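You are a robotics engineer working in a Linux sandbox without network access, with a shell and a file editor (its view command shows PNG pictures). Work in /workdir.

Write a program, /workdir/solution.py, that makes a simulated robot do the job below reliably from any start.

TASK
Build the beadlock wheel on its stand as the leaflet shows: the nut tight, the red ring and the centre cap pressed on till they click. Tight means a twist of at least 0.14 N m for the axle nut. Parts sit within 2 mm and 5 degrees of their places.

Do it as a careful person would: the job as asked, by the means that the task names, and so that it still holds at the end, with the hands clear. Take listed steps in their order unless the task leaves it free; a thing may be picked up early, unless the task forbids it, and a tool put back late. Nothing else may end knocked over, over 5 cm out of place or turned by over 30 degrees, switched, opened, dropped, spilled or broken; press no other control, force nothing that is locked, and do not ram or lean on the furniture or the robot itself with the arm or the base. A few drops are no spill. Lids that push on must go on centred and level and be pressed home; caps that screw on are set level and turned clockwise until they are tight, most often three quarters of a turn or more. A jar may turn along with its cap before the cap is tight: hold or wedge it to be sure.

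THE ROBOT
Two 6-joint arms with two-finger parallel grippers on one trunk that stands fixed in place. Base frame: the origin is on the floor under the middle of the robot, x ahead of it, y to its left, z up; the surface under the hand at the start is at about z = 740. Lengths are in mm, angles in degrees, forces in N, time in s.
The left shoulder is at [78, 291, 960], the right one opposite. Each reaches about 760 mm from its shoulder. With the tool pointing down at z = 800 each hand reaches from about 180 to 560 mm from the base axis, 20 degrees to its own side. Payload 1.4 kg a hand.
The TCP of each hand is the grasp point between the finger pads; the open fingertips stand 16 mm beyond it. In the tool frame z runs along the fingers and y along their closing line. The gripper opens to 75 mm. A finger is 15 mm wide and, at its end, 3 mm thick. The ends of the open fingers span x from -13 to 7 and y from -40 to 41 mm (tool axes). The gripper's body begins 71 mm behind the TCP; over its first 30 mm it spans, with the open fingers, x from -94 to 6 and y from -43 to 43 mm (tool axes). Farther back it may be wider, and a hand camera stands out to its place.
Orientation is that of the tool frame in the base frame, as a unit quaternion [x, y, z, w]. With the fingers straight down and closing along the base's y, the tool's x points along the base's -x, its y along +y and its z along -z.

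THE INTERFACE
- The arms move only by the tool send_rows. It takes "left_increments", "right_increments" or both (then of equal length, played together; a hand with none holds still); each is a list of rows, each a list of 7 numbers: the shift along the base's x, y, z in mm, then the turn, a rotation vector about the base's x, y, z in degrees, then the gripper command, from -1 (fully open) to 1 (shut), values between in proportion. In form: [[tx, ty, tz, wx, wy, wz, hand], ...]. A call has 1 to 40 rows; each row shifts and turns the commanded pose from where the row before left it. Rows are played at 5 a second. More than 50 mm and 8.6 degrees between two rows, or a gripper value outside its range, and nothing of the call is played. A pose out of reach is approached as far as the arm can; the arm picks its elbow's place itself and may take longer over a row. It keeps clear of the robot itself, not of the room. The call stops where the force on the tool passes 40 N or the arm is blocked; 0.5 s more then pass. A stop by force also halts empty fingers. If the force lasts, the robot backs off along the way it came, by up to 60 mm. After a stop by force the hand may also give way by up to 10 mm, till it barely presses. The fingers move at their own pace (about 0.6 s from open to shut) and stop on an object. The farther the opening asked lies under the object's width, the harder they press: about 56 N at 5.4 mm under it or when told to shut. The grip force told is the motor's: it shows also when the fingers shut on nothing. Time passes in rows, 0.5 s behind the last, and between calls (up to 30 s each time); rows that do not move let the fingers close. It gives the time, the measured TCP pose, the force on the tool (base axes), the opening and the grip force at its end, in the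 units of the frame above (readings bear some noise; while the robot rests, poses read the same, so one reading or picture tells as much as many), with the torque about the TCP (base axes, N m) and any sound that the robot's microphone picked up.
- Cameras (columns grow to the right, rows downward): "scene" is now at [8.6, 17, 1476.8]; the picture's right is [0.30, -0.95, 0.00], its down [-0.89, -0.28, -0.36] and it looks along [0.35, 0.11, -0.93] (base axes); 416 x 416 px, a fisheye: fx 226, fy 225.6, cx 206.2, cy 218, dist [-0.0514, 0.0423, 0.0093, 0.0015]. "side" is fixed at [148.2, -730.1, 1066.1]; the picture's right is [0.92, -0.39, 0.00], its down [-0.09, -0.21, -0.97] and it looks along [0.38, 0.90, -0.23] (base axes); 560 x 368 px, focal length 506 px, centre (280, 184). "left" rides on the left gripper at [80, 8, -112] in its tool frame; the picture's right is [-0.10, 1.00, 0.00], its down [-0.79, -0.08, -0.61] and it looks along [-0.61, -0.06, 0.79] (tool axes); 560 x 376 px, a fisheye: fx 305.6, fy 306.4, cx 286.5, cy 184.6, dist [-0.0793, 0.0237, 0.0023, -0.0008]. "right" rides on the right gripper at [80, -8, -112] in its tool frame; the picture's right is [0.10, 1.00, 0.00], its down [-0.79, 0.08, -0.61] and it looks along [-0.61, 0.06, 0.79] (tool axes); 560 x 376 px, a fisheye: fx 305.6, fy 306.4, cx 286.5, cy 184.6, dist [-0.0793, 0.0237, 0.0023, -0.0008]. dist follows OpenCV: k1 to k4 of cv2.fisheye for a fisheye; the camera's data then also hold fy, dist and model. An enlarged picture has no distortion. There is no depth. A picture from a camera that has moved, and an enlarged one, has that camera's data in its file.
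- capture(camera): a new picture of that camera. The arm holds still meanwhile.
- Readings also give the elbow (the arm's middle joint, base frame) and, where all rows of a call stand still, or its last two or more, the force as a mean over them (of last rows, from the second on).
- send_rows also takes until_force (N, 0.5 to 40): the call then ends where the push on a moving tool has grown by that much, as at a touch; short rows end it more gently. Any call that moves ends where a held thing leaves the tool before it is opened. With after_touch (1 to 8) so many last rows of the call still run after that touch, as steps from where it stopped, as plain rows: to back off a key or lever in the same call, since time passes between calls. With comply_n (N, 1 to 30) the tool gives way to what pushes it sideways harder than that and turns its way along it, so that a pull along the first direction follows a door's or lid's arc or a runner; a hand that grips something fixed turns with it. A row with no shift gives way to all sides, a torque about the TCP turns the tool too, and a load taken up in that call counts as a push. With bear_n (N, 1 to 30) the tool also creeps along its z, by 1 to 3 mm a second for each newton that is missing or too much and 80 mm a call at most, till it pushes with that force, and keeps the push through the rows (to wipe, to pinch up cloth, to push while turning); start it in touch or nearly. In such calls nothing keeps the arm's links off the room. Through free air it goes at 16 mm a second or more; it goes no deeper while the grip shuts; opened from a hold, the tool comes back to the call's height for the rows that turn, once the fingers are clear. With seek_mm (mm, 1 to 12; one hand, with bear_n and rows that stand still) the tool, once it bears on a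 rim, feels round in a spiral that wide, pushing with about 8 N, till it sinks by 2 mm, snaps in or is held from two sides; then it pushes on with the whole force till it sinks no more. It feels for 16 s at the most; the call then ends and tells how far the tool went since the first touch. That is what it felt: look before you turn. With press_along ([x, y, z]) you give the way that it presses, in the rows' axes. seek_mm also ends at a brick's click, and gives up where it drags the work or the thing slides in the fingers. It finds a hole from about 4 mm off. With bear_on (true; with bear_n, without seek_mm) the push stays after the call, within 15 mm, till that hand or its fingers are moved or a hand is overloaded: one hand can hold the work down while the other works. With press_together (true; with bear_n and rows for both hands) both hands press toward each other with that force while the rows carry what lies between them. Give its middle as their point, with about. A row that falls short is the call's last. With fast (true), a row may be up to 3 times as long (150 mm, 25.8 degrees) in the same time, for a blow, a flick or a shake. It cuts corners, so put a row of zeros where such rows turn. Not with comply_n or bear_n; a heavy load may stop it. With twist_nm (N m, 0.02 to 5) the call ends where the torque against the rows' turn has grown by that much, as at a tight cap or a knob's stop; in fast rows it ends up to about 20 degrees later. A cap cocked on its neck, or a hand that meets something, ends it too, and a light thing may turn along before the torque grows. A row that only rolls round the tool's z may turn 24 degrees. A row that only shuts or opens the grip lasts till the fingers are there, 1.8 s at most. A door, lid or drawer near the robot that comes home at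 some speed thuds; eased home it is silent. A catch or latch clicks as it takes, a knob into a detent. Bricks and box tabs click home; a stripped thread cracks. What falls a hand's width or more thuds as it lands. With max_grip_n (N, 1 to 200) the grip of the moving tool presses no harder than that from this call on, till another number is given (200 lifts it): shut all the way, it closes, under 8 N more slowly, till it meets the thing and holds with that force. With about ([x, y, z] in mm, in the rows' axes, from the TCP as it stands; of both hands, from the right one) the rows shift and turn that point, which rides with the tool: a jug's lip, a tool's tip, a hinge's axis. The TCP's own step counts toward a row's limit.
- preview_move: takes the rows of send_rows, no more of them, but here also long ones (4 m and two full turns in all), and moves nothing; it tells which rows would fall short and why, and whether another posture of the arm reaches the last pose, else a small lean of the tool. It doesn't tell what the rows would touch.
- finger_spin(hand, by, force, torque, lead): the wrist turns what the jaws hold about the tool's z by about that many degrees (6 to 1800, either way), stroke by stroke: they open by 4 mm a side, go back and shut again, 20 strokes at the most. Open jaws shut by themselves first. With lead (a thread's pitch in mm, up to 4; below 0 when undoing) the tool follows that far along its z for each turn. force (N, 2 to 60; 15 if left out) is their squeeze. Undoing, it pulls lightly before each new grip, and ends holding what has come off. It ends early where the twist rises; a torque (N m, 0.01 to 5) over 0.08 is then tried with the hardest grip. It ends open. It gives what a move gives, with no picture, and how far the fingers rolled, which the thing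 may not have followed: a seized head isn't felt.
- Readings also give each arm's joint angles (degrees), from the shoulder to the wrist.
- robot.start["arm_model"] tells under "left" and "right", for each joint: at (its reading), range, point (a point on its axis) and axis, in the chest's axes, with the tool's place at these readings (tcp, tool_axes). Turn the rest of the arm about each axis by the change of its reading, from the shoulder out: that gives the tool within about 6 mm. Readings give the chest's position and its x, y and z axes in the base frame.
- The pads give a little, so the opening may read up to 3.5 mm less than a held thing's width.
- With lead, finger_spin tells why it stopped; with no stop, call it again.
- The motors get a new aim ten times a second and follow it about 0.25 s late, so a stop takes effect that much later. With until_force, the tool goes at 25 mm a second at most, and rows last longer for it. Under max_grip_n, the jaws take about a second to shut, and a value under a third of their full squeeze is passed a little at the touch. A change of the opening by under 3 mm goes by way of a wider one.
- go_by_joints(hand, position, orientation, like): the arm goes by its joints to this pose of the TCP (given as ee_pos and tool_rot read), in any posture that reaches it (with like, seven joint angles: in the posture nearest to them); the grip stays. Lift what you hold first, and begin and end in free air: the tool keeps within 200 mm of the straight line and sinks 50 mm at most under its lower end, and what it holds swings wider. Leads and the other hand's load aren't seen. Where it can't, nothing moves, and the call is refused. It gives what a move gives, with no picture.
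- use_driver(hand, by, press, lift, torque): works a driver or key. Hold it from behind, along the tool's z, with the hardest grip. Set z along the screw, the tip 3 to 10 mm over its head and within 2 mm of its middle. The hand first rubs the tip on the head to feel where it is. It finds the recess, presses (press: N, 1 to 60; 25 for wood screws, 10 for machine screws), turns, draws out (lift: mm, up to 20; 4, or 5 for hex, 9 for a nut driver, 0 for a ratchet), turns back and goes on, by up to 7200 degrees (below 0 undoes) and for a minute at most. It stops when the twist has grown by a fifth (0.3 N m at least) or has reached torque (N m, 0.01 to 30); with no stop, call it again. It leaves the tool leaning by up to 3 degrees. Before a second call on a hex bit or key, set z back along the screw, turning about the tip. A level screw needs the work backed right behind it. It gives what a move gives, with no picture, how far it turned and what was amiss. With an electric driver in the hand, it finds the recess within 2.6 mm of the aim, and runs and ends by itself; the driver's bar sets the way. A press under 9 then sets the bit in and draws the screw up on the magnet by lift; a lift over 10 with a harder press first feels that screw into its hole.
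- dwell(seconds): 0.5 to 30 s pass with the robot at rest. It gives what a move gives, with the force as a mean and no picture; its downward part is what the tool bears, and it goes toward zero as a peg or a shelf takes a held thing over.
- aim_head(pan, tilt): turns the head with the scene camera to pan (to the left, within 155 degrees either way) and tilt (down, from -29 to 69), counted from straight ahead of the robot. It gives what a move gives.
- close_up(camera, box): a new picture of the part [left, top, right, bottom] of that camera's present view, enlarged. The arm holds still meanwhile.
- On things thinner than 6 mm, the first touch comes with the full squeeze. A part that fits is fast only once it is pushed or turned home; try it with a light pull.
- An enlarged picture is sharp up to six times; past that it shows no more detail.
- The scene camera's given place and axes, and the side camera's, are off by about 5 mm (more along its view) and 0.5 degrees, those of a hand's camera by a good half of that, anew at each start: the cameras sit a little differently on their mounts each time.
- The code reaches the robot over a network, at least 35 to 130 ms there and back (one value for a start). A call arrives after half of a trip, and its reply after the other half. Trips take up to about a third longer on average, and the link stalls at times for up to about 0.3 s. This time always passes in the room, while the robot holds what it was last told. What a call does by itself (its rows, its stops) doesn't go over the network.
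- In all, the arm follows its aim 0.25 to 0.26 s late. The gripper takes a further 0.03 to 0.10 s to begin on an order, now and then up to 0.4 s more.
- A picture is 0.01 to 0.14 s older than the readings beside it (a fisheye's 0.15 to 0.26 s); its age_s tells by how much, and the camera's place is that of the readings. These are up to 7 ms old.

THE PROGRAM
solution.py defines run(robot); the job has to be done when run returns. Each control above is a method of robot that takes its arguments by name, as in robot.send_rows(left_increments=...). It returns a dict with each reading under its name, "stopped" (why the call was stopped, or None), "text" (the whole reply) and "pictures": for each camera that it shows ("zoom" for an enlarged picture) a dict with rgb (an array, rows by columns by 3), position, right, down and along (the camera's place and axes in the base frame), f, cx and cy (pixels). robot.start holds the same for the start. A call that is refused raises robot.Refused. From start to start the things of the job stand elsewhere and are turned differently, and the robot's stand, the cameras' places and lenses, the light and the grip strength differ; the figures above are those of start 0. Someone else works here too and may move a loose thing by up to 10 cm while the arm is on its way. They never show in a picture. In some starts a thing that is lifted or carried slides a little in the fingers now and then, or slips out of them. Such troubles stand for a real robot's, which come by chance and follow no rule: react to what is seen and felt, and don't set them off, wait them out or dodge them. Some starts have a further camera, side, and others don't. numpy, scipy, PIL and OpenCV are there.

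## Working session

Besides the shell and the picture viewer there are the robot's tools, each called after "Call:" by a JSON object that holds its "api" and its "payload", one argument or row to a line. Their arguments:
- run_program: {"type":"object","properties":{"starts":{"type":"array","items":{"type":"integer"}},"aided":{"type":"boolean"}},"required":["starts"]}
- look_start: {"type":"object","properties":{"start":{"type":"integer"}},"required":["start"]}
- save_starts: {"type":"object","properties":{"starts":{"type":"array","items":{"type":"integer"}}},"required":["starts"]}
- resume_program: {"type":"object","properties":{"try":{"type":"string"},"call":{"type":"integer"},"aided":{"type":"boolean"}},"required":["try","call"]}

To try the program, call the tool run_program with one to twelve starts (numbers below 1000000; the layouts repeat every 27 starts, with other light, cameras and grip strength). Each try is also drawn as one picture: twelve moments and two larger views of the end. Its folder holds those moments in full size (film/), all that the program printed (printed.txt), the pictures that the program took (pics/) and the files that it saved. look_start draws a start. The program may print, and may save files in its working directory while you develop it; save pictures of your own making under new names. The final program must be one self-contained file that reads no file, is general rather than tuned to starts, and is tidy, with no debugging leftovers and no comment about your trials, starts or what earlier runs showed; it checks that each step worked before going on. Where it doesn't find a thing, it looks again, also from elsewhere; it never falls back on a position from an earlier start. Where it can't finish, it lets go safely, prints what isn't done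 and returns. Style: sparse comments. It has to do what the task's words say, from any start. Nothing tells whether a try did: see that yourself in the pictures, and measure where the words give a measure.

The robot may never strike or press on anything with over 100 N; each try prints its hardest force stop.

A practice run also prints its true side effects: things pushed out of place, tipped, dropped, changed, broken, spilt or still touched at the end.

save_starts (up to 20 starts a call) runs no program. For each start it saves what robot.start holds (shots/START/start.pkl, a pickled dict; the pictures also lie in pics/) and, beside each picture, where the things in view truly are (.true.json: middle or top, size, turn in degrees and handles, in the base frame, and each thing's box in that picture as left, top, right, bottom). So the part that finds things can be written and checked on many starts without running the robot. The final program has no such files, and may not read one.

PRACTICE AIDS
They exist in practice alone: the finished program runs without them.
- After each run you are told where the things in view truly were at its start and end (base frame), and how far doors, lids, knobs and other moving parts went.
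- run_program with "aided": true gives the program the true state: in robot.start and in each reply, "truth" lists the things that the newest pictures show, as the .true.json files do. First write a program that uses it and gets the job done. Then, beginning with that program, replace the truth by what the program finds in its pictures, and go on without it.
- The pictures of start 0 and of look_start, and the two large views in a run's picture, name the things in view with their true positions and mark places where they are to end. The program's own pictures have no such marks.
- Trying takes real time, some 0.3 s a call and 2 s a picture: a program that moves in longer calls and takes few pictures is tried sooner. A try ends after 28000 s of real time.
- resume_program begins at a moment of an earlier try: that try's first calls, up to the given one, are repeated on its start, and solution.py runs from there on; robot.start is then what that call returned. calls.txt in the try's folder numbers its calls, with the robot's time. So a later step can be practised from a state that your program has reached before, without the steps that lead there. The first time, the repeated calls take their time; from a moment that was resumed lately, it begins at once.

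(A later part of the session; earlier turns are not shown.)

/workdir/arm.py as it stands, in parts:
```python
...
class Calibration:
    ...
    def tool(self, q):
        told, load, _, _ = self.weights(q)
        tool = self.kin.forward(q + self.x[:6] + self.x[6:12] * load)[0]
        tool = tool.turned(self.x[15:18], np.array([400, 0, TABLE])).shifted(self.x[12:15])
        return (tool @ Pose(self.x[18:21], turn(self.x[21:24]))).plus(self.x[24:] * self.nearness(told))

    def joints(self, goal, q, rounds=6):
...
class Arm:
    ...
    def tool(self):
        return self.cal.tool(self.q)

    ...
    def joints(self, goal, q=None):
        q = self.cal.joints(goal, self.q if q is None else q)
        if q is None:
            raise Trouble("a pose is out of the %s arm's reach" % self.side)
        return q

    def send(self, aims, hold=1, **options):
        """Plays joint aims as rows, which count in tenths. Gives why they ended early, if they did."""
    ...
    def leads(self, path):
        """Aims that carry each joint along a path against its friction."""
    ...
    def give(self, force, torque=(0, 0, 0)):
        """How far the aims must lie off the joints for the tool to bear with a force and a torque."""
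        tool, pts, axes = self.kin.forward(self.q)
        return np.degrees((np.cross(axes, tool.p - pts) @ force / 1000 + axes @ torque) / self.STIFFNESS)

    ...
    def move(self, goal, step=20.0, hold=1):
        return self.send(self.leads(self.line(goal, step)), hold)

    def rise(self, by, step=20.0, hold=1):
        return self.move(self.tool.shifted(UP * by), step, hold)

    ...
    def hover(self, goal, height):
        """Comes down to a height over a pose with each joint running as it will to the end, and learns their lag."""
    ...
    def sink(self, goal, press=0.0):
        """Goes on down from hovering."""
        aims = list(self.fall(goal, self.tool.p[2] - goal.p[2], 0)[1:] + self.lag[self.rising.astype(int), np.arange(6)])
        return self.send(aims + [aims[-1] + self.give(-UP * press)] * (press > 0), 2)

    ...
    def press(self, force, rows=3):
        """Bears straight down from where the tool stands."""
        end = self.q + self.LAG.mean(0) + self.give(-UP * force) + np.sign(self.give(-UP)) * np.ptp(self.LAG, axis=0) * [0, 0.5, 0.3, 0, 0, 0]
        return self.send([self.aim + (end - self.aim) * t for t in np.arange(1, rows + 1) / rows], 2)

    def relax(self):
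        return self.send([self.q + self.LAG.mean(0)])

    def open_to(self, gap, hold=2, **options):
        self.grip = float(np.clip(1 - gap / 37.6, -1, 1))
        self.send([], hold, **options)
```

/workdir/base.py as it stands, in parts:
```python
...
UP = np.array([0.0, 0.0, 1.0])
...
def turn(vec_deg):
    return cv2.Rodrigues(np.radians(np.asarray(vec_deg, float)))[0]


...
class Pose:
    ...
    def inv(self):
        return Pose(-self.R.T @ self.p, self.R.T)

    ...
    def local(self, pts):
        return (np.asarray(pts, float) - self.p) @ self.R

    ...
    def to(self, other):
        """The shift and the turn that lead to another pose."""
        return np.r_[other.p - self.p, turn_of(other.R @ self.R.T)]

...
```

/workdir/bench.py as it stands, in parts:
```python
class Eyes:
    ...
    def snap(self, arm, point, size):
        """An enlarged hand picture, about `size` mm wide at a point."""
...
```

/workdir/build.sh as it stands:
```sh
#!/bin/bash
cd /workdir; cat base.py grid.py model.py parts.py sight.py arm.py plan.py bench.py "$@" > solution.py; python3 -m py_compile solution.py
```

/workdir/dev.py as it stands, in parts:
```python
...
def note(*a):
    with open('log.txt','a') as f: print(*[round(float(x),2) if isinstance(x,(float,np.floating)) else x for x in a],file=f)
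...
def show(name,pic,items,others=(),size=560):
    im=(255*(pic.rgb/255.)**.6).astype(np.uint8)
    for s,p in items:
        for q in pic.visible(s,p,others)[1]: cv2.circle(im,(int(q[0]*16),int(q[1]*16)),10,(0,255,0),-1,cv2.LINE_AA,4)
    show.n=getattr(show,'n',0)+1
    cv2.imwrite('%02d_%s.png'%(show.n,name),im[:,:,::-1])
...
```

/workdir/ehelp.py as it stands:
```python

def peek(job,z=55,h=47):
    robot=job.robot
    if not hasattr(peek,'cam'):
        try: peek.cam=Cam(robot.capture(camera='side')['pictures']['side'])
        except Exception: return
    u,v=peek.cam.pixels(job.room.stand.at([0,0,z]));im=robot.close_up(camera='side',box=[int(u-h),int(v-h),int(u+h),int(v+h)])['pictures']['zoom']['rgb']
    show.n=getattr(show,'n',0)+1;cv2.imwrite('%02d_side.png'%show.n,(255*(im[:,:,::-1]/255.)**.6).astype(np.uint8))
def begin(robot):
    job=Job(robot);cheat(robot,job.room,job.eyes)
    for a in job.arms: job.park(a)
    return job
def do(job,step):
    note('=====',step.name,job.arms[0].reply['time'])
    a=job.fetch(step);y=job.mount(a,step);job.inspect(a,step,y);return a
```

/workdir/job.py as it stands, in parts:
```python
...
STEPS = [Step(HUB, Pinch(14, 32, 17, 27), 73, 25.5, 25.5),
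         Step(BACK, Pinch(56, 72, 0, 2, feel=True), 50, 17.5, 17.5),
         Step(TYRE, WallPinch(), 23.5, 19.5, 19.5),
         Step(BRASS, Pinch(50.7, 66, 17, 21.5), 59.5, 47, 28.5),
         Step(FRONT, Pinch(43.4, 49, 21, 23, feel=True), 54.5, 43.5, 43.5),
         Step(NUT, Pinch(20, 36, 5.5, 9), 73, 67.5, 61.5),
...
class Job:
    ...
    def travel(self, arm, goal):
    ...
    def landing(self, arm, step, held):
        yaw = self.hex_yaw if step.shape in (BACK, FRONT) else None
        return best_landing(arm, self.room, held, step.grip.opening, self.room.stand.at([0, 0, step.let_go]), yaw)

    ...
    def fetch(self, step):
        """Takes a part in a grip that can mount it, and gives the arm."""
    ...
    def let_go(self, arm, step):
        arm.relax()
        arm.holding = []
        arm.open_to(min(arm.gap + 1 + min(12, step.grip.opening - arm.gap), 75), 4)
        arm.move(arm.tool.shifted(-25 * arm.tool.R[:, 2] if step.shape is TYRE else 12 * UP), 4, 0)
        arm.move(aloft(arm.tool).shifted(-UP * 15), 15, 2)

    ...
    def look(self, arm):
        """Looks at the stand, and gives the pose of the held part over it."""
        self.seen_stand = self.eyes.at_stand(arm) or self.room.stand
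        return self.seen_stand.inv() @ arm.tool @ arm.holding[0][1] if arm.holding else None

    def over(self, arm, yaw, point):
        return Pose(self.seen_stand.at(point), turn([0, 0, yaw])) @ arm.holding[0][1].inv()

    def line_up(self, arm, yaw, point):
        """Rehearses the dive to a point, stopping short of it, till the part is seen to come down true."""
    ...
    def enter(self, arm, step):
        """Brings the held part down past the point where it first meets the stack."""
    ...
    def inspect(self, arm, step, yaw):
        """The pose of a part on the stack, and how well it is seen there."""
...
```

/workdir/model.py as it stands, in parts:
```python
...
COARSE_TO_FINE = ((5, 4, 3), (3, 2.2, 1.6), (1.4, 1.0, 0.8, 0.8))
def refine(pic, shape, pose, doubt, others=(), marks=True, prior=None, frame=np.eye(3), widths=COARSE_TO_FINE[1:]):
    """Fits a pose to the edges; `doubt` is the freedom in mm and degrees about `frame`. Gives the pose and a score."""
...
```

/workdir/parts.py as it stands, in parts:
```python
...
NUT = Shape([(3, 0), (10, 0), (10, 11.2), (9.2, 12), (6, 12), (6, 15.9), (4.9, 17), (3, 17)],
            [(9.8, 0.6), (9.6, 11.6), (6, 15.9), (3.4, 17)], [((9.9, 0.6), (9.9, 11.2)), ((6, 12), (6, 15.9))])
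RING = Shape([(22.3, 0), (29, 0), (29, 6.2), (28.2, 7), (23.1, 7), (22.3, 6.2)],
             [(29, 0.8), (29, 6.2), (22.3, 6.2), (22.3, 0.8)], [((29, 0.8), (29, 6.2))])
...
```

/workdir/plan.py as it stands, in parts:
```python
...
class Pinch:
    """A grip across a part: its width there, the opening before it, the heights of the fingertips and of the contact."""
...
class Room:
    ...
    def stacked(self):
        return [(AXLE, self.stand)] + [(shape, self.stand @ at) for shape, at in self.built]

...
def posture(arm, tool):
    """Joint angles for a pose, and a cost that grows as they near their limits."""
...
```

```bash
cd /workdir; for s in 2 1; do echo "#### $s"; grep -v "fix\|   stand\|   hand\|still\|since\|  lag\|locate" runs/026_start$s/log.txt | cut -c1-250; done
```

```text
#### 2
===== hub 2.3
plan 3.33 left [np.float64(-35.0), 10]
fingers [-3.62 -0.89 -0.49] 0.87
anchor [ 1.99 -5.77 -0.09 -1.64  0.42  2.56] [ 5.46 -4.61  0.  ] 0.0 0.64
look round [350. 168. 740.] [360.99 248.42 740.  ] 0.43
plan 2.76 left [np.float64(-14.496170582744469), 10]
plan 2.78 left [np.float64(-14.553293856530814), 10]
above [ 2.   -0.08  1.15 -0.06 -0.25  0.25]
down [ 1.14  1.02  0.88 -0.09 -0.25 -0.13] [0.7 0.1 2.3]
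gap 13.0 14 [ 0.93  1.2   0.76 -0.05 -0.19 -0.01] [1.8 0.  0.3]
   grip [-0.81  0.21  0.   -0.11 -0.41  0.64] 0.6
 rehearse [-0.49  1.16 -0.5 ] 0.13
 rehearse [1.05 0.13 1.47] 0.28
 rehearse [ 1.26 -0.24  1.25] 0.56
 rehearse [ 0.39 -0.26  0.4 ] 0.52
 try [-0.5   0.26 66.13] 0.41 [0.9 0.3 2. ] []
lowered [0.8 0.8 3.9]
pressed [-0.14 -0.03 27.63] [-1.7 -0.4  4.8]
placed [ 0.11 -0.12 25.07] 0.26 0.66 0.61
hub [-0.11 -0.01 25.48] 42.13 0.59
===== back rim half 84.2
plan 7.22 left [np.float64(6.40546263649041), 10]
plan 7.37 left [np.float64(6.532481313759099), 10]
above [ 2.46  1.06  2.07  0.26 -0.37  0.17]
above [ 0.23  0.71  0.81  0.02 -0.29 -0.15]
down [ 1.11 -0.03 -1.26  0.02 -0.41 -0.31] [-0.8 -1.3  6.6]
gap 54.4 56 [ 0.75 -0.19 -1.63 -0.12 -0.37 -0.18] [ 0.9  0.7 -0.8]
   grip [ 0.14 -0.23 -0.    0.08 -0.09  0.12] 0.64
 rehearse [1.75 0.35 2.58] 0.04
 rehearse [0.42 0.57 0.33] 0.22
 try [-1.04  0.69 44.4 ] 0.4 [0.7 0.4 1.4] []
 deeper [-0.1   0.21 40.07] 0.38 [ 0.6 -0.7  1.5] []
lowered [-1.  -0.3  3.3]
pressed [-0.19  0.55 17.95] [-0.9  0.3  7.2]
placed [-0.07 -0.06 17.72] 0.08 0.3 0.6
===== tyre 151.5
plan 5.8 left [np.float64(31.556793989397462), -45]
plan 5.85 left [np.float64(31.71657485267364), -45]
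above [ 0.1  -1.78  0.31 -0.38 -0.1   0.03]
down [ 1.6  -0.89 -0.6  -0.35 -0.14  0.01] [-1.5  0.6  4.9]
gap 42.2 43 [ 1.28 -1.51 -1.55 -0.24 -0.11 -0.17] [-1.1 -0.2 -0.2]
   grip [ 0.37 -0.19 -0.28  0.51  0.03  0.  ] 0.94
 rehearse [-0.57  4.31 -3.44] 1.01
 rehearse [-0.24  3.64 -3.79] 0.97
 rehearse [ 0.26  3.33 -2.9 ] 1.01
 rehearse [-0.15  3.22 -3.26] 0.97
 try [-0.49  1.43 19.35] 0.58 [1.6 0.8 3.3] []
lowered [ 3.6  1.7 -1.5]
pressed [-0.72  1.18 19.29] [-1.1  0.9  6.2]
placed [-0.14  0.06 19.3 ] 0.04 0.17 0.91
===== brass ring 215.1
plan 4.14 left [np.float64(-51.43920509120563), 20]
plan 4.09 left [np.float64(-51.50505173759716), 20]
above [ 0.78  0.64 -4.61  0.37 -0.18  0.01]
above [ 0.73  1.84 -1.79  0.41 -0.29  0.02]
above [ 1.3   0.91  0.54  0.33 -0.2   0.26]
down [ 1.17  1.19 -0.21  0.4  -0.16  0.28] [ 0.4 -0.3  2.4]
gap 50.0 50.7 [ 0.59  0.4  -0.2   0.38 -0.18  0.19] [-1.3  1.6  0. ]
   grip [ 0.35 -0.03  0.01 -0.03 -0.15  0.08] 0.69
 rehearse [-1.55  0.75 -3.85] 0.94
 rehearse [-2.78  1.14 -1.87] 2.09
 rehearse [-1.55 -0.49 -1.29] 0.21
 rehearse [-1.09 -0.22 -0.11] 0.63
 try [-1.06 -0.5  53.03] 1.65 [ 0.  -0.6  0.5] []
lowered [-4.6  1.2  0.1]
placed [ 0.1   0.04 30.57] 0.18 0.54 0.68
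hub [-0.45  0.18 26.44] 100.37 0.67
===== front rim half 279.9
plan 3.08 left [np.float64(-33.33786385781874), 20]
plan 3.09 left [np.float64(-33.35426140139251), 20]
above [-2.75  0.54 -4.68  0.58  0.83 -0.19]
above [-2.03  0.72 -2.78  0.23  0.23  0.02]
above [-0.38  0.53 -1.04  0.32  0.2   0.06]
down [ 0.9  -0.39 -0.6   0.03 -0.18 -0.13] [-0.3  0.8  5.9]
gap 42.3 43.4 [-0.43 -0.71 -2.03 -0.05  0.08 -0.15] [-0.7  1.2  0.1]
   grip [ 0.26 -0.64  0.   -0.35  0.36  0.11] 0.67
 rehearse [-1.93  0.54 -2.64] 0.2
 rehearse [-0.96 -0.34 -2.69] 0.37
 rehearse [ 0.31 -0.65  1.09] 0.13
 try [-0.6   0.   47.87] 0.26 [ 0.9 -0.4  0.6] []
lowered [-2.1  0.3  1.6]
pressed [-0.11 -0.03 43.45] [-0.7  0.3  7.8]
placed [-0.16  0.01 43.67] -0.31 0.4 0.69
===== nut
plan 1.82 left [np.float64(-36.746506358505876), 10]
plan 1.82 left [np.float64(-36.76927581925533), 10]
above [-1.16  0.48 -0.08  0.21  0.01 -0.16]
down [-0.3  -0.07 -0.3   0.14 -0.03 -0.12] [1.4 0.7 1.5]
gap 18.4 20 [-0.6   0.15 -0.67  0.2   0.02 -0.12] [0.6 0.4 0. ]
   grip [ 0.11  0.13  0.    0.53 -0.28 -0.04] 0.56
 rehearse [-0.28 -1.78 -2.74] 0.37
 rehearse [ 0.11 -0.8   2.52] 0.73
 rehearse [ 0.02 -0.44  0.44] 0.37
 try [-0.3  -0.2  67.59] 0.41 [-2.2  0.4  3.3] []
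press [-0.46 -0.17 67.62] [-0.6 -0.2  6.8] []
range -60.0 60.0
stroke 0 None lag [ 0.25  1.4  -1.26  1.23 -0.2  -2.66] F [-6.   1.4  2.8] T [0.01 0.01 0.1 ] gap 19.1 [] pos [-1.19 -1.48 66.88]
  nut [-0.16  0.34 66.92] 0.46 hand [-3.4  -2.08 -1.4 ]
stroke 1 None lag [ 0.36  0.98 -0.86  0.79 -0.6  -2.58] F [-5.7  1.6  2.7] T [ 0.01 -0.06  0.05] gap 19.2 [] pos [-1.07  0.82 65.16]
  nut [ 0.03  0.13 66.69] 0.47 hand [-1.6  -1.3  -1.47]
twist 0.1 dq [ 0.05  0.01 -0.01 -0.01  0.02 -0.02] T [ 0.   -0.01  0.03] 18.7 []
twist 0.2 dq [ 0.03  0.01 -0.02 -0.02 -0.01 -0.2 ] T [0.01 0.04 0.06] 18.7 []
twist 0.3 dq [ 0.11  0.01 -0.01 -0.11 -0.11 -0.72] T [0.04 0.06 0.09] 18.7 []
twist 0.4 dq [ 0.15  0.01 -0.01 -0.19 -0.07 -1.31] T [0.08 0.06 0.02] 18.7 []
twist 0.5 dq [ 0.18 -0.01  0.01 -0.28 -0.19 -1.91] T [0.09 0.05 0.06] 18.7 []
twist 0.6 dq [ 0.21 -0.02  0.02 -0.37 -0.23 -2.5 ] T [0.02 0.04 0.05] 18.7 []
twist 0.7 dq [ 0.27 -0.06  0.08 -0.5  -0.28 -3.01] T [0.04 0.02 0.08] 18.7 []
twist 0.8 dq [ 0.25 -0.01  0.   -0.5  -0.4  -3.59] T [-0.05 -0.07  0.07] 18.7 []
twist 0.9 dq [ 0.3   0.01 -0.01 -0.51 -0.4  -4.  ] T [-0.02 -0.03  0.04] 18.7 []
===== red ring
plan 7.7 left [np.float64(-5.7131279769130785), 30]
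plan 7.72 left [np.float64(-5.689631361040124), 30]
above [-1.7  -1.35 -2.91 -0.11  0.23 -0.17]
above [ 2.19 -2.18 -3.25  0.16  0.41  0.11]
above [-3.33  0.75  1.08  0.12 -0.26 -0.23]
above [-1.   -1.26  0.   -0.21  0.13  0.03]
down [ 0.13 -1.27 -0.55 -0.37 -0.09 -0.07] [ 0.9 -0.5  5.7]
gap 56.7 58 [-0.56 -1.41 -1.67 -0.32 -0.03 -0.05] [-1.5  1.   0.4]
   grip [-2.21  3.37 -0.    0.71  0.87  0.03] 0.09
 rehearse [-0.54  1.08 -2.87] 0.13
 rehearse [-0.45  0.44 -0.97] 0.62
press 2 [ 0.47 -0.39 63.94] 0.7 [-2.1  0.8  6.3] []
press 5 [ 0.85 -0.89 63.5 ] 0.83 [-0.9 -1.   7.9] []
press 9 [ 0.33 -0.39 65.26] 1.1 [-2.1  0.6 13.4] []
press 13 [ 0.75 -1.   63.61] 1.02 [-3.9  1.3 18.3] []
press 18 [ 0.15 -0.41 65.29] 1.27 [-5.3  0.7 24.2] []
press 23 [ 3.67 -1.55 58.6 ] 1.12 [-5.9  1.4 28. ] []
press 28 [ 3.42 -2.16 58.49] 0.87 [-7.9  2.2 37.2] []
STOPPED stopped in row 3 (left hand): the force on the tool passed its limit at 44 N (the readings are from after the stop); the commanded pose is now the measured one
press 33 [ 0.31 -1.   64.13] 0.96 [-2.8  0.6  8.2] []
placed [-0.09 -0.21 64.59] 0.02 0.11 0.59
===== cap
plan 2.13 left [np.float64(-42.59780380418754), 10]
plan 2.13 left [np.float64(-42.70620997178409), 10]
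above [ 3.46 -1.25 10.08 -0.63 -1.1  -0.1 ]
above [ 3.35 -1.46  6.69 -0.89 -1.   -0.02]
above [ 3.32 -0.8   5.5  -0.54 -0.89  0.37]
above [ 2.83 -1.14  5.69 -0.78 -0.64  0.25]
down [ 4.02 -3.4   2.39 -1.11 -1.04 -0.14] [-1.   0.7  6.1]
gap 17.7 19 [ 4.54 -3.3   2.27 -1.28 -1.07  0.01] [-2.6  3.2  5.2]
   grip [-0.08 -0.07  0.    0.44  0.56 -0.  ] 0.66
 rehearse [-5.9   2.26 -0.32] 2.04
 rehearse [-3.02  1.65 -0.52] 1.57
 rehearse [-3.91  1.68 -0.76] 1.47
 rehearse [-5.17  2.15 -0.53] 1.75
press 2 [-3.84  1.96 82.9 ] 0.84 [-2.3  1.   9.3] []
press 5 [-3.7   1.76 82.74] 1.0 [-3.7  1.5 10.2] []
press 9 [-3.28  1.47 82.21] 1.19 [-3.4  1.3 14.9] []
press 13 [-3.05  1.55 82.11] 1.36 [-4.3  1.9 19.6] []
press 18 [-0.7   0.25 78.45] 2.14 [-2.3  1.6 23.1] []
press 23 [ 1.37 -1.14 74.27] 4.0 [-2.6  0.3 27.3] []
STOPPED stopped in row 5 (left hand): the arm was blocked; the commanded pose is now the measured one
press 28 [-0.58  0.25 78.27] 3.85 [-0.4 -0.1  5.8] []
STOPPED stopped in row 5 (left hand): the arm was blocked; the commanded pose is now the measured one
press 33 [-0.87  0.49 78.61] 4.4 [ 0.3 -0.6  6.1] []
placed [-0.01 -0.09 75.72] -0.08 0.17 0.26
#### 1
===== hub 2.0
plan 3.96 right [np.float64(38.0), 20]
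fingers [-3.36  1.76  5.9 ] 0.78
anchor [  1.31 -12.47  -3.79   2.72  -1.56  -3.89] [ 14.75 -20.8    0.  ] -45.08 0.52
plan 3.64 right [np.float64(37.8264816026193), 20]
above [-0.65 -0.4  -1.96 -0.27  0.11  0.63]
down [-0.3  -1.09 -0.94 -0.2   0.19  0.54] [0.8 0.2 2.9]
gap 13.1 14 [-0.18 -1.17 -0.82 -0.3   0.14  0.53] [ 0.4 -0.2 -1.4]
   grip [-0.51 -0.55  0.   -0.21  0.35 -0.63] 0.53
 rehearse [-0.25 -0.18  0.35] 0.08
 try [-0.19 -0.01 66.88] 0.22 [0.8 0.2 1.5] []
lowered [-0.4  0.4  2.6]
pressed [ 0.03 -0.06 26.83] [-2.3 -2.8  6.1]
placed [-0.17 -0.21 25.2 ] -0.6 0.23 0.56
hub [-0.19 -0.39 25.53] 156.7 0.56
===== back rim half 2.0
plan 6.55 left [np.float64(-18.376534852978477), 20]
fingers [-1.73  1.44  2.15] 0.94
anchor [ 4.53  8.33 -1.32  1.98  2.19  0.07] [ 0.07 -0.48  0.  ] -44.89 0.52
plan 5.82 left [np.float64(-18.424980469297356), 20]
above [-1.73  1.32 -1.2   0.33  0.    0.16]
down [ 1.11  0.47 -0.46  0.05 -0.28  0.11] [0.4 0.  6.3]
gap 54.7 56 [ 0.83  0.43 -1.49  0.06 -0.23  0.1 ] [-1.3  0.4  0.2]
   grip [ 0.41 -0.27  0.01 -0.22 -0.31  0.12] 0.78
 rehearse [0.15 1.47 0.82] 0.1
 rehearse [-1.89  1.65 -1.75] 0.14
 rehearse [-0.12  0.43 -1.01] 0.23
 try [-0.25  0.06 43.99] 0.31 [ 1.3 -0.2  1. ] []
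lowered [-0.3 -0.2  1.7]
pressed [-0.62  0.12 17.49] [-1.5  1.2  7.4]
placed [-0.21  0.1  17.94] 0.2 0.22 0.67
===== tyre 128.9
plan 4.52 left [np.float64(34.011747039985465), -45]
plan 4.51 left [np.float64(34.031637655169845), -45]
above [-0.71  0.44 -3.2   0.23  0.63  0.09]
above [-0.42  0.18 -1.05  0.04  0.16  0.13]
down [ 0.68 -0.48  0.13 -0.33 -0.52 -0.42] [-0.5  1.5  5.7]
gap 41.2 43 [-0.09 -1.08 -1.76 -0.22 -0.42 -0.5 ] [-1.1  0.8  0.2]
   grip [ 0.19 -0.21 -0.09  0.36 -0.45 -0.  ] 0.7
 rehearse [-3.05  2.83 -4.25] 0.96
 rehearse [-1.59  1.91 -4.68] 0.96
 rehearse [-1.11  0.26 -2.02] 0.58
 rehearse [-0.43  0.34 -1.81] 0.51
 try [ 0.34 -0.31 22.15] 0.16 [0.7 1.2 3.7] []
 wiggle [ 0.17 -0.55 22.06] 0.2 [1.1 1.8 3.5] []
 rehearse [ 1.25  0.47 -0.99] 0.32
 rehearse [0.24 0.25 1.59] 0.17
 try [-0.56 -0.52 22.04] 0.18 [-0.9  1.7  2.9] []
 wiggle [-1.22 -0.45 19.6 ] 0.35 [-1.4  1.1  3. ] []
lowered [-0.2  0.7 -0.6]
pressed [-0.82 -0.64 19.41] [1.  0.1 6.4]
placed [-0.14 -0.1  19.75] 0.11 0.23 0.86
===== brass ring 221.7
plan 9.76 right [np.float64(105.32903323413956), 30]
plan 9.19 right [np.float64(105.35717989953446), 30]
above [ 0.87  1.92  0.8  -0.16 -0.07 -0.44]
down [-0.54  0.64  1.06  0.05 -0.11 -0.04] [0.3 0.4 2.3]
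gap 50.2 50.7 [-0.78  0.36  0.84 -0.04 -0.14 -0.04] [-0.8 -1.4 -0.4]
   grip [ 0.87 -0.83  0.01  0.1   0.1  -0.04] 0.75
 rehearse [ 3.04 -5.41 -1.86] 1.29
 rehearse [ 0.69 -2.3  -1.43] 0.28
 rehearse [-0.07  0.29 -0.76] 0.32
 try [ 0.14  3.08 58.08] 0.97 [-1.1 -1.2  2.1] []
 wiggle [-0.89 -3.43 50.86] 0.4 [-0.1 -0.9  1.4] []
lowered [-3.1 -2.3  1.2]
placed [-0.12  0.05 30.72] -0.58 0.66 0.7
hub [-0.27 -0.38 25.98] 158.31 0.73
===== front rim half 231.2
plan 3.84 right [np.float64(49.40248900665445), 10]
plan 3.84 right [np.float64(49.45842145286803), 10]
above [-2.91 -0.92  0.18 -0.44  0.58  0.24]
above [-0.96 -0.7   0.43 -0.01  0.15  0.26]
down [ 0.72  0.51  0.37  0.11 -0.01  0.2 ] [0.5 0.1 3.6]
gap 42.4 43.4 [ 0.18  0.75 -0.22  0.03  0.06  0.35] [0.1 0.4 0.4]
   grip [ 0.04  0.19  0.   -0.11 -0.32 -0.02] 0.69
 rehearse [1.19 1.66 3.19] 0.46
 rehearse [0.41 0.1  1.01] 0.06
 try [-0.66 -0.61 46.54] 0.06 [-1.4 -1.3  1.9] []
lowered [-2.8 -1.   0.1]
pressed [-0.64 -0.38 43.54] [-1.4 -1.6  6.2]
placed [-0.47 -0.16 43.86] -0.65 0.13 0.71
===== nut
plan 2.99 right [np.float64(23.093373006775355), 20]
plan 2.91 right [np.float64(23.094755168229092), 20]
above [ 0.16  0.39 -1.98  0.05  0.63 -0.21]
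down [ 0.99  0.23 -0.99  0.1   0.22 -0.19] [ 0.6 -0.5  2.8]
gap 18.5 20 [ 0.72  0.35 -1.34  0.09  0.34 -0.25] [2.5 1.2 0.2]
   grip [-0.27  0.34 -0.   -0.03  0.2  -0.01] 0.6
 rehearse [-0.06 -0.11  0.94] 0.55
 try [ 0.18 -0.7  67.69] 0.53 [1.5 0.5 4.1] []
press [ 0.2  -0.84 67.72] [-2.2 -0.7  7.9] []
range -60.0 60.0
stroke 0 None lag [ 0.27  1.37 -1.17  1.2   0.73  2.66] F [-3.7 -4.1  3.1] T [ 0.02 -0.01  0.07] gap 19.0 [] pos [ 0.05 -0.41 67.32]
  nut [-0.02  0.12 66.85] 0.54 hand [-1.77 -0.9  -0.74]
stroke 1 None lag [ 0.28  1.44 -1.47  1.48  0.86  2.64] F [-3.7 -4.3  3.1] T [0.   0.01 0.08] gap 18.9 [] pos [-0.35 -0.78 65.85]
  nut [-0.22  0.05 66.8 ] 0.53 hand [ 0.28 -1.48 -1.37]
twist 0.1 dq [-0.04 -0.    0.    0.    0.06  0.06] T [0.   0.   0.04] 18.2 []
twist 0.2 dq [-0.05  0.03 -0.1   0.05  0.09  0.17] T [ 0.02 -0.03  0.07] 18.2 []
twist 0.3 dq [-0.1   0.04 -0.1  -0.02  0.09  0.69] T [ 0.03 -0.09  0.07] 18.2 []
twist 0.4 dq [-0.18  0.02 -0.09 -0.13  0.19  1.15] T [-0.02 -0.03  0.07] 18.2 []
twist 0.5 dq [-0.2  -0.01 -0.03 -0.23  0.2   1.57] T [ 0.03 -0.04  0.07] 18.2 []
twist 0.6 dq [-0.26  0.04 -0.13 -0.17  0.19  1.78] T [ 0.01 -0.04  0.07] 18.2 []
twist 0.7 dq [-0.25  0.02 -0.09 -0.32  0.29  2.54] T [ 0.   -0.02  0.05] 18.2 []
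twist 0.8 dq [-0.28  0.05 -0.13 -0.35  0.31  3.16] T [ 0.01 -0.09  0.08] 18.2 []
twist 0.9 dq [-0.31  0.06 -0.1  -0.45  0.33  3.66] T [ 0.01 -0.09  0.07] 18.2 []
===== red ring
plan 3.07 right [np.float64(13.50231975961645), 10]
plan 3.08 right [np.float64(13.655330840536102), 10]
above [ 1.28  0.77  0.85  0.11 -0.23  0.44]
down [ 1.77  0.64  0.21  0.18 -0.61  0.41] [ 0.7 -1.7  8.2]
gap 56.6 58 [ 1.38  1.11  0.1   0.09 -0.59  0.54] [ 1.3 -0.1  0. ]
   grip [ 0.    0.43 -0.    0.04  0.23  0.01] 0.73
 rehearse [2.12 1.7  0.6 ] 0.08
 rehearse [-1.02  0.4   0.81] 0.11
 rehearse [-0.25  0.15 -0.06] 0.14
press 2 [-0.44 -0.44 65.05] 0.18 [0.4 0.1 5.3] []
press 5 [-0.64 -0.24 64.83] 0.32 [-1.2 -1.3  6.6] []
press 9 [-0.7  -0.31 64.91] 0.47 [-0.9 -1.2 12.1] []
press 13 [-0.71 -0.53 65.07] 0.34 [-1.9 -1.4 15.1] []
press 18 [-0.64 -0.29 64.88] 0.23 [-0.9 -0.3 21.3] []
press 23 [-0.63 -0.27 64.81] 0.26 [-1.3 -1.5 24.5] []
press 28 [-0.69  1.3  55.42] 5.9 [-2.7 -1.1 27.7] []
STOPPED stopped in row 5 (right hand): the arm was blocked; the commanded pose is now the measured one
press 33 [-0.43 -0.19 65.06] 0.64 [ 0.2 -0.6  5.6] []
placed [-0.17 -0.08 64.6 ] 0.06 0.17 0.77
===== cap
plan 4.37 right [np.float64(78.70285643618207), 10]
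plan 4.41 right [np.float64(78.79267813787041), 10]
above [ 6.02  5.07  9.14  1.66 -0.55  0.12]
above [ 4.02  2.99  5.53  0.9  -0.06 -0.61]
above [ 2.36  0.44  2.16  0.81 -0.18 -0.4 ]
above [ 1.79  0.29  3.32  0.45  0.11 -0.27]
down [ 1.52  1.51  2.59  0.89 -0.33 -0.1 ] [ 0.6 -0.2  1.7]
gap 18.0 19 [ 2.52  1.41  3.46  1.34 -0.09 -0.38] [-1.1 -1.7  4.7]
   grip [ 0.23 -0.34  0.   -0.5  -0.08 -0.01] 0.61
 rehearse [ 0.98 -2.27  3.42] 0.71
 rehearse [ 0.87 -2.18 -0.64] 0.72
 rehearse [1.25 0.37 1.98] 0.58
 rehearse [ 2.24 -0.61 -0.04] 0.22
press 2 [ 0.19 -0.35 79.05] 0.3 [-0.1  0.6  8.1] []
press 5 [-0.05 -0.89 78.72] 0.37 [-2.  -1.5  9.9] []
press 9 [-0.05 -0.59 78.49] 0.4 [ 1.3  1.1 16. ] []
press 13 [ 0.03 -0.29 78.23] 0.49 [-0.7 -0.7 17.9] []
press 18 [ 0.12  0.05 77.95] 0.92 [-2.8 -1.9 23.4] []
press 23 [ 0.19  1.51 75.53] 1.76 [-2.6 -2.  27.2] []
STOPPED stopped in row 5 (right hand): the arm was blocked (hand on something outside); the commanded pose is now the measured one
press 28 [-0.02 -0.08 78.  ] 1.54 [-0.6  0.6  5.2] []
STOPPED stopped in row 5 (right hand): the arm was blocked (hand on something outside); the commanded pose is now the measured one
press 33 [ 0.09 -0.06 78.  ] 1.66 [0.2 0.  5.7] []
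placed [ 0.02 -0.01 78.29] -0.07 0.37 0.62
```

```bash
cd /workdir && ls runs/026_start1 | grep -v "held\|stand\|locate" | tr '\n' ' '; ls runs/026_start1/film; ls v | head -60 | tr '\n' ' '; cat mont.py
```

```text
03_grip.png 101_grip.png 114_nut.png 116_nut.png 117_side.png 120_grip.png 147_placed.png 148_side.png 14_placed.png 154_grip.png 17_grip.png 183_placed.png 184_side.png 32_placed.png 36_grip.png 63_placed.png 66_grip.png 81_placed.png 85_grip.png 98_placed.png calls.txt dump.pkl film film.png log.txt pics printed.txt solution.py 00_0s.png
01_27s.png
02_52s.png
03_93s.png
04_119s.png
05_151s.png
06_192s.png
07_239s.png
08_299s.png
09_417s.png
10_516s.png
11_630s.png
1.txt 2.txt a.png b.png import sys,cv2,numpy as np
def mont(files,out,cols=3,scale=1.0):
    ims=[cv2.imread(f) for f in files]
    ims=[cv2.resize(i,None,fx=scale,fy=scale,interpolation=cv2.INTER_AREA if scale<1 else cv2.INTER_CUBIC) for i in ims]
    h=max(i.shape[0] for i in ims);w=max(i.shape[1] for i in ims)
    rows=(len(ims)+cols-1)//cols
    M=np.zeros((rows*h,cols*w,3),np.uint8)
    for k,i in enumerate(ims):
        M[k//cols*h:k//cols*h+i.shape[0],k%cols*w:k%cols*w+i.shape[1]]=i
        cv2.putText(M,'/'.join(files[k].split('/')[-3:]).replace('pics/',''),(k%cols*w+3,k//cols*h+12),0,0.4,(0,255,255),1)
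    cv2.imwrite(out,M)
if __name__=='__main__':
    mont(sys.argv[4:],sys.argv[1],int(sys.argv[2]),float(sys.argv[3]))
```

View /workdir/runs/026_start1/film.png

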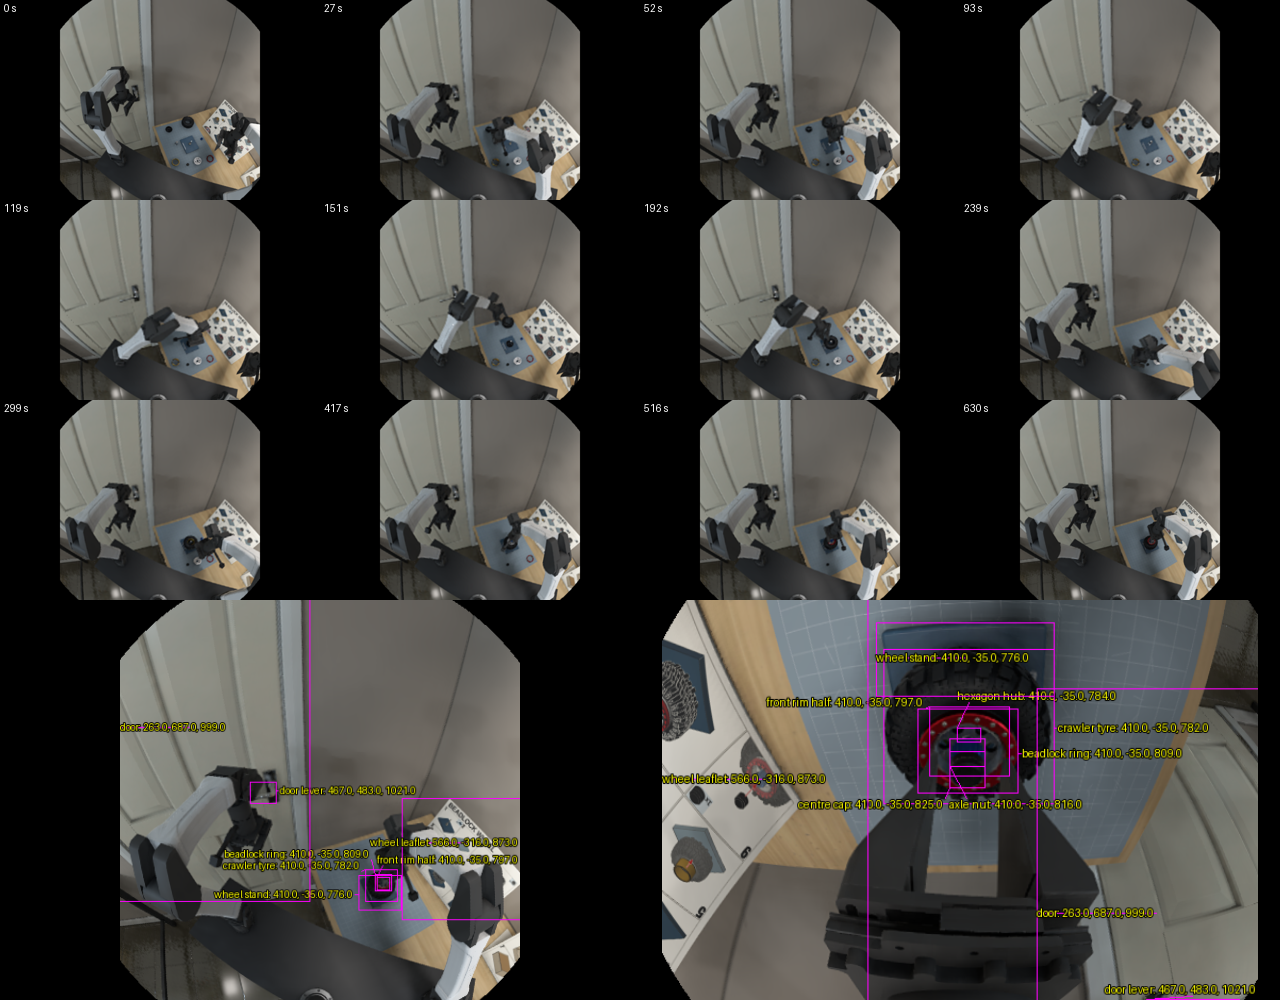

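```bash
cd /workdir && r=runs/026_start1; python3 mont.py v/a.png 3 0.9 $r/117_side.png $r/148_side.png $r/184_side.png $r/116_nut.png $r/147_placed.png $r/183_placed.png; grep -n "" $r/calls.txt | awk '{print $1,$2,$4}' | sed -n '215,290p' | tr '\n' ';'
```

```text
215:215 361.6 close_up;216:216 362.2 close_up;217:217 365.2 send_rows;218:218 367.7 send_rows;219:219 367.8 close_up;220:220 368.5 close_up;221:221 371.0 send_rows;222:222 372.0 send_rows;223:223 373.6 send_rows;224:224 373.6 close_up;225:225 374.3 close_up;226:226 376.1 send_rows;227:227 376.2 close_up;228:228 378.4 send_rows;229:229 380.0 send_rows;230:230 381.4 send_rows;231:231 381.5 close_up;232:232 385.6 send_rows;233:233 385.6 close_up;234:234 389.2 send_rows;235:235 389.2 close_up;236:236 392.7 send_rows;237:237 392.8 close_up;238:238 395.5 send_rows;239:239 395.7 close_up;240:240 400.1 send_rows;241:241 401.1 send_rows;242:242 402.2 send_rows;243:243 406.5 send_rows;244:244 406.6 close_up;245:245 408.3 close_up;246:246 409.4 send_rows;247:247 411.6 send_rows;248:248 416.5 send_rows;249:249 417.5 send_rows;250:250 418.5 send_rows;251:251 422.8 send_rows;252:252 422.9 close_up;253:253 424.7 close_up;254:254 425.9 send_rows;255:255 427.7 send_rows;256:256 428.7 send_rows;257:257 430.1 send_rows;258:258 431.5 send_rows;259:259 432.9 send_rows;260:260 434.3 send_rows;261:261 435.7 send_rows;262:262 437.1 send_rows;263:263 438.4 send_rows;264:264 439.9 send_rows;265:265 441.2 send_rows;266:266 442.2 send_rows;267:267 443.6 send_rows;268:268 444.9 send_rows;269:269 444.9 capture;270:270 445.0 close_up;271:271 447.9 send_rows;272:272 451.7 send_rows;273:273 453.5 send_rows;274:274 453.6 close_up;275:275 454.4 close_up;276:276 457.3 send_rows;277:277 460.1 send_rows;278:278 460.1 close_up;279:279 460.8 close_up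;280:280 463.1 send_rows;281:281 464.1 send_rows;282:282 465.7 send_rows;283:283 465.8 close_up;284:284 466.5 close_up;285:285 468.4 send_rows;286:286 468.4 close_up;287:287 470.9 send_rows;288:288 473.5 send_rows;289:289 474.9 send_rows;290:290 475.0 close_up;
```

View /workdir/v/a.png

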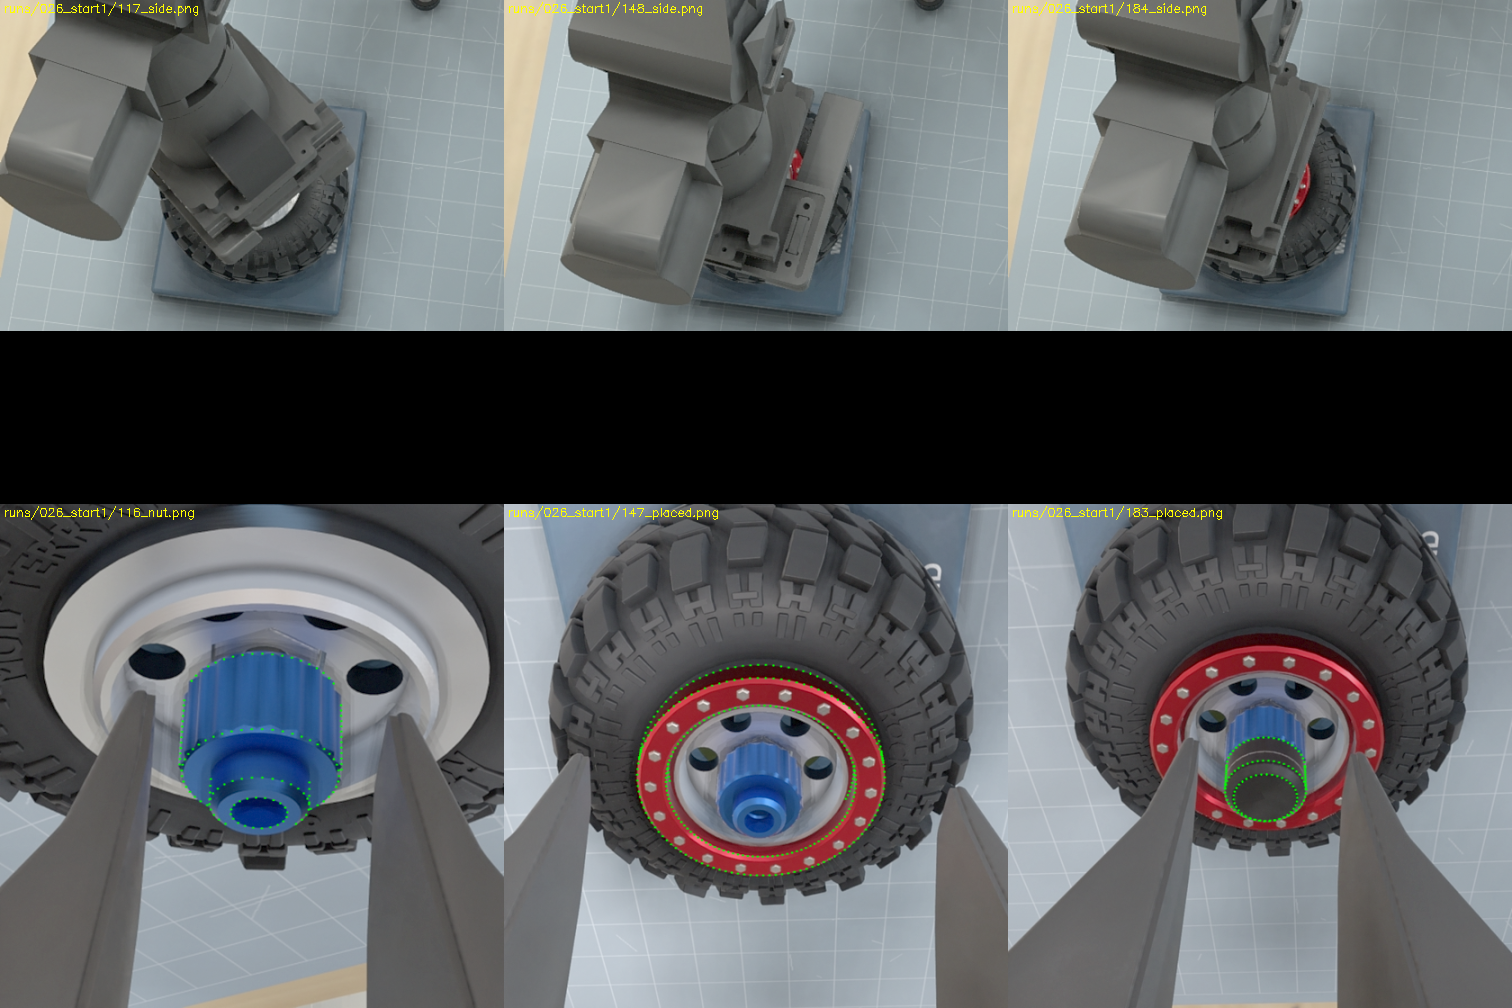

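```bash
cd /workdir && cat > e14.py <<'E'

def extra(a):
    r=a.reply;return [l for l in r['text'].splitlines() if not l.startswith(('left_','right_','chest','head','time'))]
def spin(job,a,yaw):
    room=job.room;held=a.holding[0][1];S=job.seen_stand;robot=job.robot
    def at(y,z): return Pose(S.at([0,0,z]),turn([0,0,y]))@held.inv()
    ok=[d for d in range(-100,101,10) if posture(a,at(yaw+d,63))[1]<4];hi,lo=yaw+min(max(ok),90),yaw+max(min(ok),-90);note('range',lo-yaw,hi-yaw)
    z=job.look(a).p[2];now=yaw
    def arc(y0,y1,z,step):
        n=int(abs(y1-y0)/step)+1;q=None;path=[]
        for y in np.linspace(y0,y1,n+1)[1:]: q=a.joints(at(y,z),q);path.append(q)
        return path
    def nutz():
        job.look(a);pic=job.eyes.snap(a,S.at([0,0,z+10]),60)
        p,sc=refine(pic,NUT,Pose(job.seen_stand.at([0,0,z])),[.4,.4,2,.5,.5,0],room.stacked(),widths=COARSE_TO_FINE);show('nut',pic,[(NUT,p)],room.stacked());return job.seen_stand.local(p.p),sc
    tight=0
    for k in range(22):
        path=arc(now,lo,z,7);g=a.give(-UP*2.5)
        why=a.send([q+g for q in a.leads(path)],3,max_grip_n=14,twist_nm=0.14)
        P=S.inv()@a.tool@held
        note('stroke',k,why,'lag',a.aim-g-a.q,'F',a.force,'T',a.torque,'gap',a.gap,extra(a),'pos',P.p,(a.tool@held).yaw-lo)
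        if why or a.torque[2]>.16: tight+=1
        a.relax();a.holding=[];a.open_to(28,2)
        a.send(a.leads(arc((a.tool@held).yaw,(a.tool@held).yaw+(hi-(a.tool@held).yaw)%360,z,8)),2);now=hi
        p,sc=nutz();S=job.seen_stand;z=p[2] if sc>.3 else z;note('  nut',p,sc,'hand',(S.inv()@a.tool@held).p-[0,0,z],'stand',room.stand.p,room.stand.yaw)
        if tight>=2: break
        a.move(at(hi,z));a.open_to(0,5,max_grip_n=14)
    a.move(at(hi,z));a.open_to(0,5,max_grip_n=200);a.press(6);q0=a.q.copy();aim=a.aim.copy()
    for T in np.arange(1,16)*.1:
        a.send([aim+a.give(0*UP,-UP*T)],3);note('twist',T,'dq',a.q-q0,'lag',(a.aim-a.q)[5],'T',a.torque,a.gap,extra(a))
        if a.heard or a.torque[2]>.33: break
    a.relax();a.open_to(30,3);note(nutz(),room.stand.yaw);a.rise(30)
def height(job,a,shape,z):
    job.look(a);S=job.seen_stand;pic=job.eyes.snap(a,S.at([0,0,z+4]),80)
    p,sc=refine(pic,shape,Pose(S.at([0,0,z])),[.4,.4,2,1,1,0],job.room.stacked(),widths=COARSE_TO_FINE);show('height',pic,[(shape,p)],job.room.stacked());note('height',S.local(p.p),p.tilt,sc)
def run(robot):
    job=begin(robot)
    for step in STEPS[:5]: do(job,step)
    step=STEPS[5];note('===== nut');a=job.fetch(step);y=job.enter(a,step)
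    a.press(5);note('press',job.look(a).p,a.force,a.heard);a.relax()
    spin(job,a,y);job.room.built.append((NUT,Pose([0,0,61.5])))
    for step in STEPS[6:]:
        note('=====',step.name);a=job.fetch(step);a.heard=[];step.let_go=step.mouth-3;held=a.holding[0][1]
        yaw=job.landing(a,step,a.holding[0][1])[1];job.seen_stand=job.room.stand;job.travel(a,job.over(a,yaw,[0,0,92]));job.look(a)
        job.line_up(a,yaw,np.array([0,0,step.mouth-2]));a.sink(job.over(a,yaw,[0,0,step.seat-1]),1);note(extra(a))
        for F in (3,8,14,20):
            a.press(F);note('press',F,(job.seen_stand.inv()@a.tool@a.holding[0][1]).p,a.force,extra(a))
            if a.heard: break
        T=a.tool;job.let_go(a,step);height(job,a,step.shape,step.seat)
        if not a.heard:
            heading=np.degrees(np.arctan2(-T.R[0,1],T.R[1,1]));lean=np.degrees(np.arccos(-T.R[2,2]))
            a.open_to(48 if step.shape is RING else 0,3);goal=Pinch(0,0,0,1.5).tool(job.seen_stand.at([0,0,step.seat+step.shape.height]),heading,lean)
            a.hover(goal,8);job.look(a);a.hover(goal,8);a.sink(goal,2)
            for F in (5,12,18,24,28,31):
                a.press(F);note('poke',F,goal.to(a.tool),a.force,extra(a))
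                if a.heard: break
            a.relax();a.rise(25,hold=2);a.open_to(60);height(job,a,step.shape,step.seat)
        job.inspect(a,step,yaw)
E
./build.sh devdata.py dev.py job.py ehelp.py e14.py
```

```text
(no output)
```

Call:
{"api": "run_program", "payload": {
  "starts": [1]
}}

```text
start 1: the program crashed; ended at 305 s after 193 calls; force stops 0; side effects: none; picture: runs/027_start1/film.png
truly, at the start (base frame, mm): hexagon hub middle [377.0, 61.0, 758.0], turned 158.0 degrees; back rim half middle [472.0, 163.0, 748.0], turned 15.0 degrees; brass weight ring middle [236.0, 9.0, 753.0], turned -152.0 degrees; crawler tyre middle [591.0, 41.0, 762.0], turned 92.0 degrees; front rim half middle [301.0, -135.0, 753.0], turned 154.0 degrees; axle nut middle [494.0, -115.0, 748.0], turned -76.0 degrees; beadlock ring middle [356.0, -229.0, 743.0], turned -13.0 degrees; centre cap middle [255.0, -78.0, 745.0], turned 25.0 degrees; door lever middle [467.0, 483.0, 1021.0], turned to -0.0 degrees (shut 0.0, open 40.0); door middle [263.0, 687.0, 999.0], turned to 0.0 degrees (shut 0.0, open 100.0); wheel leaflet middle [566.0, -316.0, 873.0], turned -128.0 degrees; wheel stand middle [410.0, -35.0, 776.0], turned -135.0 degrees; printed bumper middle [131.0, -251.0, 749.0], turned -51.0 degrees
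truly, at the end (base frame, mm): hexagon hub middle [410.0, -35.0, 784.0], turned 157.0 degrees; back rim half middle [410.0, -35.0, 765.0], turned -23.0 degrees; brass weight ring middle [410.0, -36.0, 782.0], turned 140.0 degrees; crawler tyre middle [411.0, -35.0, 782.0], turned 52.0 degrees; front rim half middle [304.0, -133.0, 753.0], turned 155.0 degrees; axle nut middle [494.0, -115.0, 748.0], turned -76.0 degrees; beadlock ring middle [356.0, -229.0, 743.0], turned -13.0 degrees; centre cap middle [255.0, -78.0, 745.0], turned 25.0 degrees; wheel stand middle [410.0, -35.0, 776.0], turned -135.0 degrees; printed bumper middle [131.0, -251.0, 749.0], turned -51.0 degrees; door lever middle [467.0, 483.0, 1021.0], turned to -0.0 degrees (shut 0.0, open 40.0); wheel leaflet middle [566.0, -316.0, 873.0], turned -128.0 degrees; door middle [263.0, 687.0, 999.0], turned to 0.0 degrees (shut 0.0, open 100.0)
truly, parts that move: door lever turns from 0 (shut) to 40 (open) degrees: -0 at the start, -0 to -0 on the way, -0 at the end; door turns from 0 (shut) to 100 (open) degrees: 0 at the start, 0 to 0 on the way, 0 at the end; brown mailer lid turns from 90 (shut) to 0 (open) degrees: -0 at the start, -0 to -0 on the way, -0 at the end; brown mailer back wall turns from 90 (shut) to 0 (open) degrees: -0 at the start, -0 to -0 on the way, -0 at the end; brown mailer tuck flap turns from 90 (shut) to 0 (open) degrees: -0 at the start, -0 to -0 on the way, -0 at the end; brown mailer front wall turns from 90 (shut) to 0 (open) degrees: 0 at the start, 0 to 0 on the way, 0 at the end
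Traceback (most recent call last):
  File "solution.py", line 1596, in run
    for step in STEPS[:5]: do(job,step)
                           ~~^^^^^^^^^^
  File "solution.py", line 1558, in do
    a=job.fetch(step);y=job.mount(a,step);job.inspect(a,step,y);return a
  File "solution.py", line 1412, in fetch
    if self.grasp(arm, step, heading, lean):
       ~~~~~~~~~~^^^^^^^^^^^^^^^^^^^^^^^^^^
  File "solution.py", line 1441, in grasp
    arm.rise(40, hold=2)
    ~~~~~~~~^^^^^^^^^^^^
  File "solution.py", line 796, in rise
    return self.move(self.tool.shifted(UP * by), step, hold)
           ~~~~~~~~~^^^^^^^^^^^^^^^^^^^^^^^^^^^^^^^^^^^^^^^^
  File "solution.py", line 793, in move
    return self.send(self.leads(self.line(goal, step)), hold)
           ~~~~~~~~~^^^^^^^^^^^^^^^^^^^^^^^^^^^^^^^^^^^^^^^^^
  File "solution.py", line 752, in send
    raise Slipped("the part slipped out of the %s hand" % self.side)
<run_path>.Slipped: the part slipped out of the right hand
```

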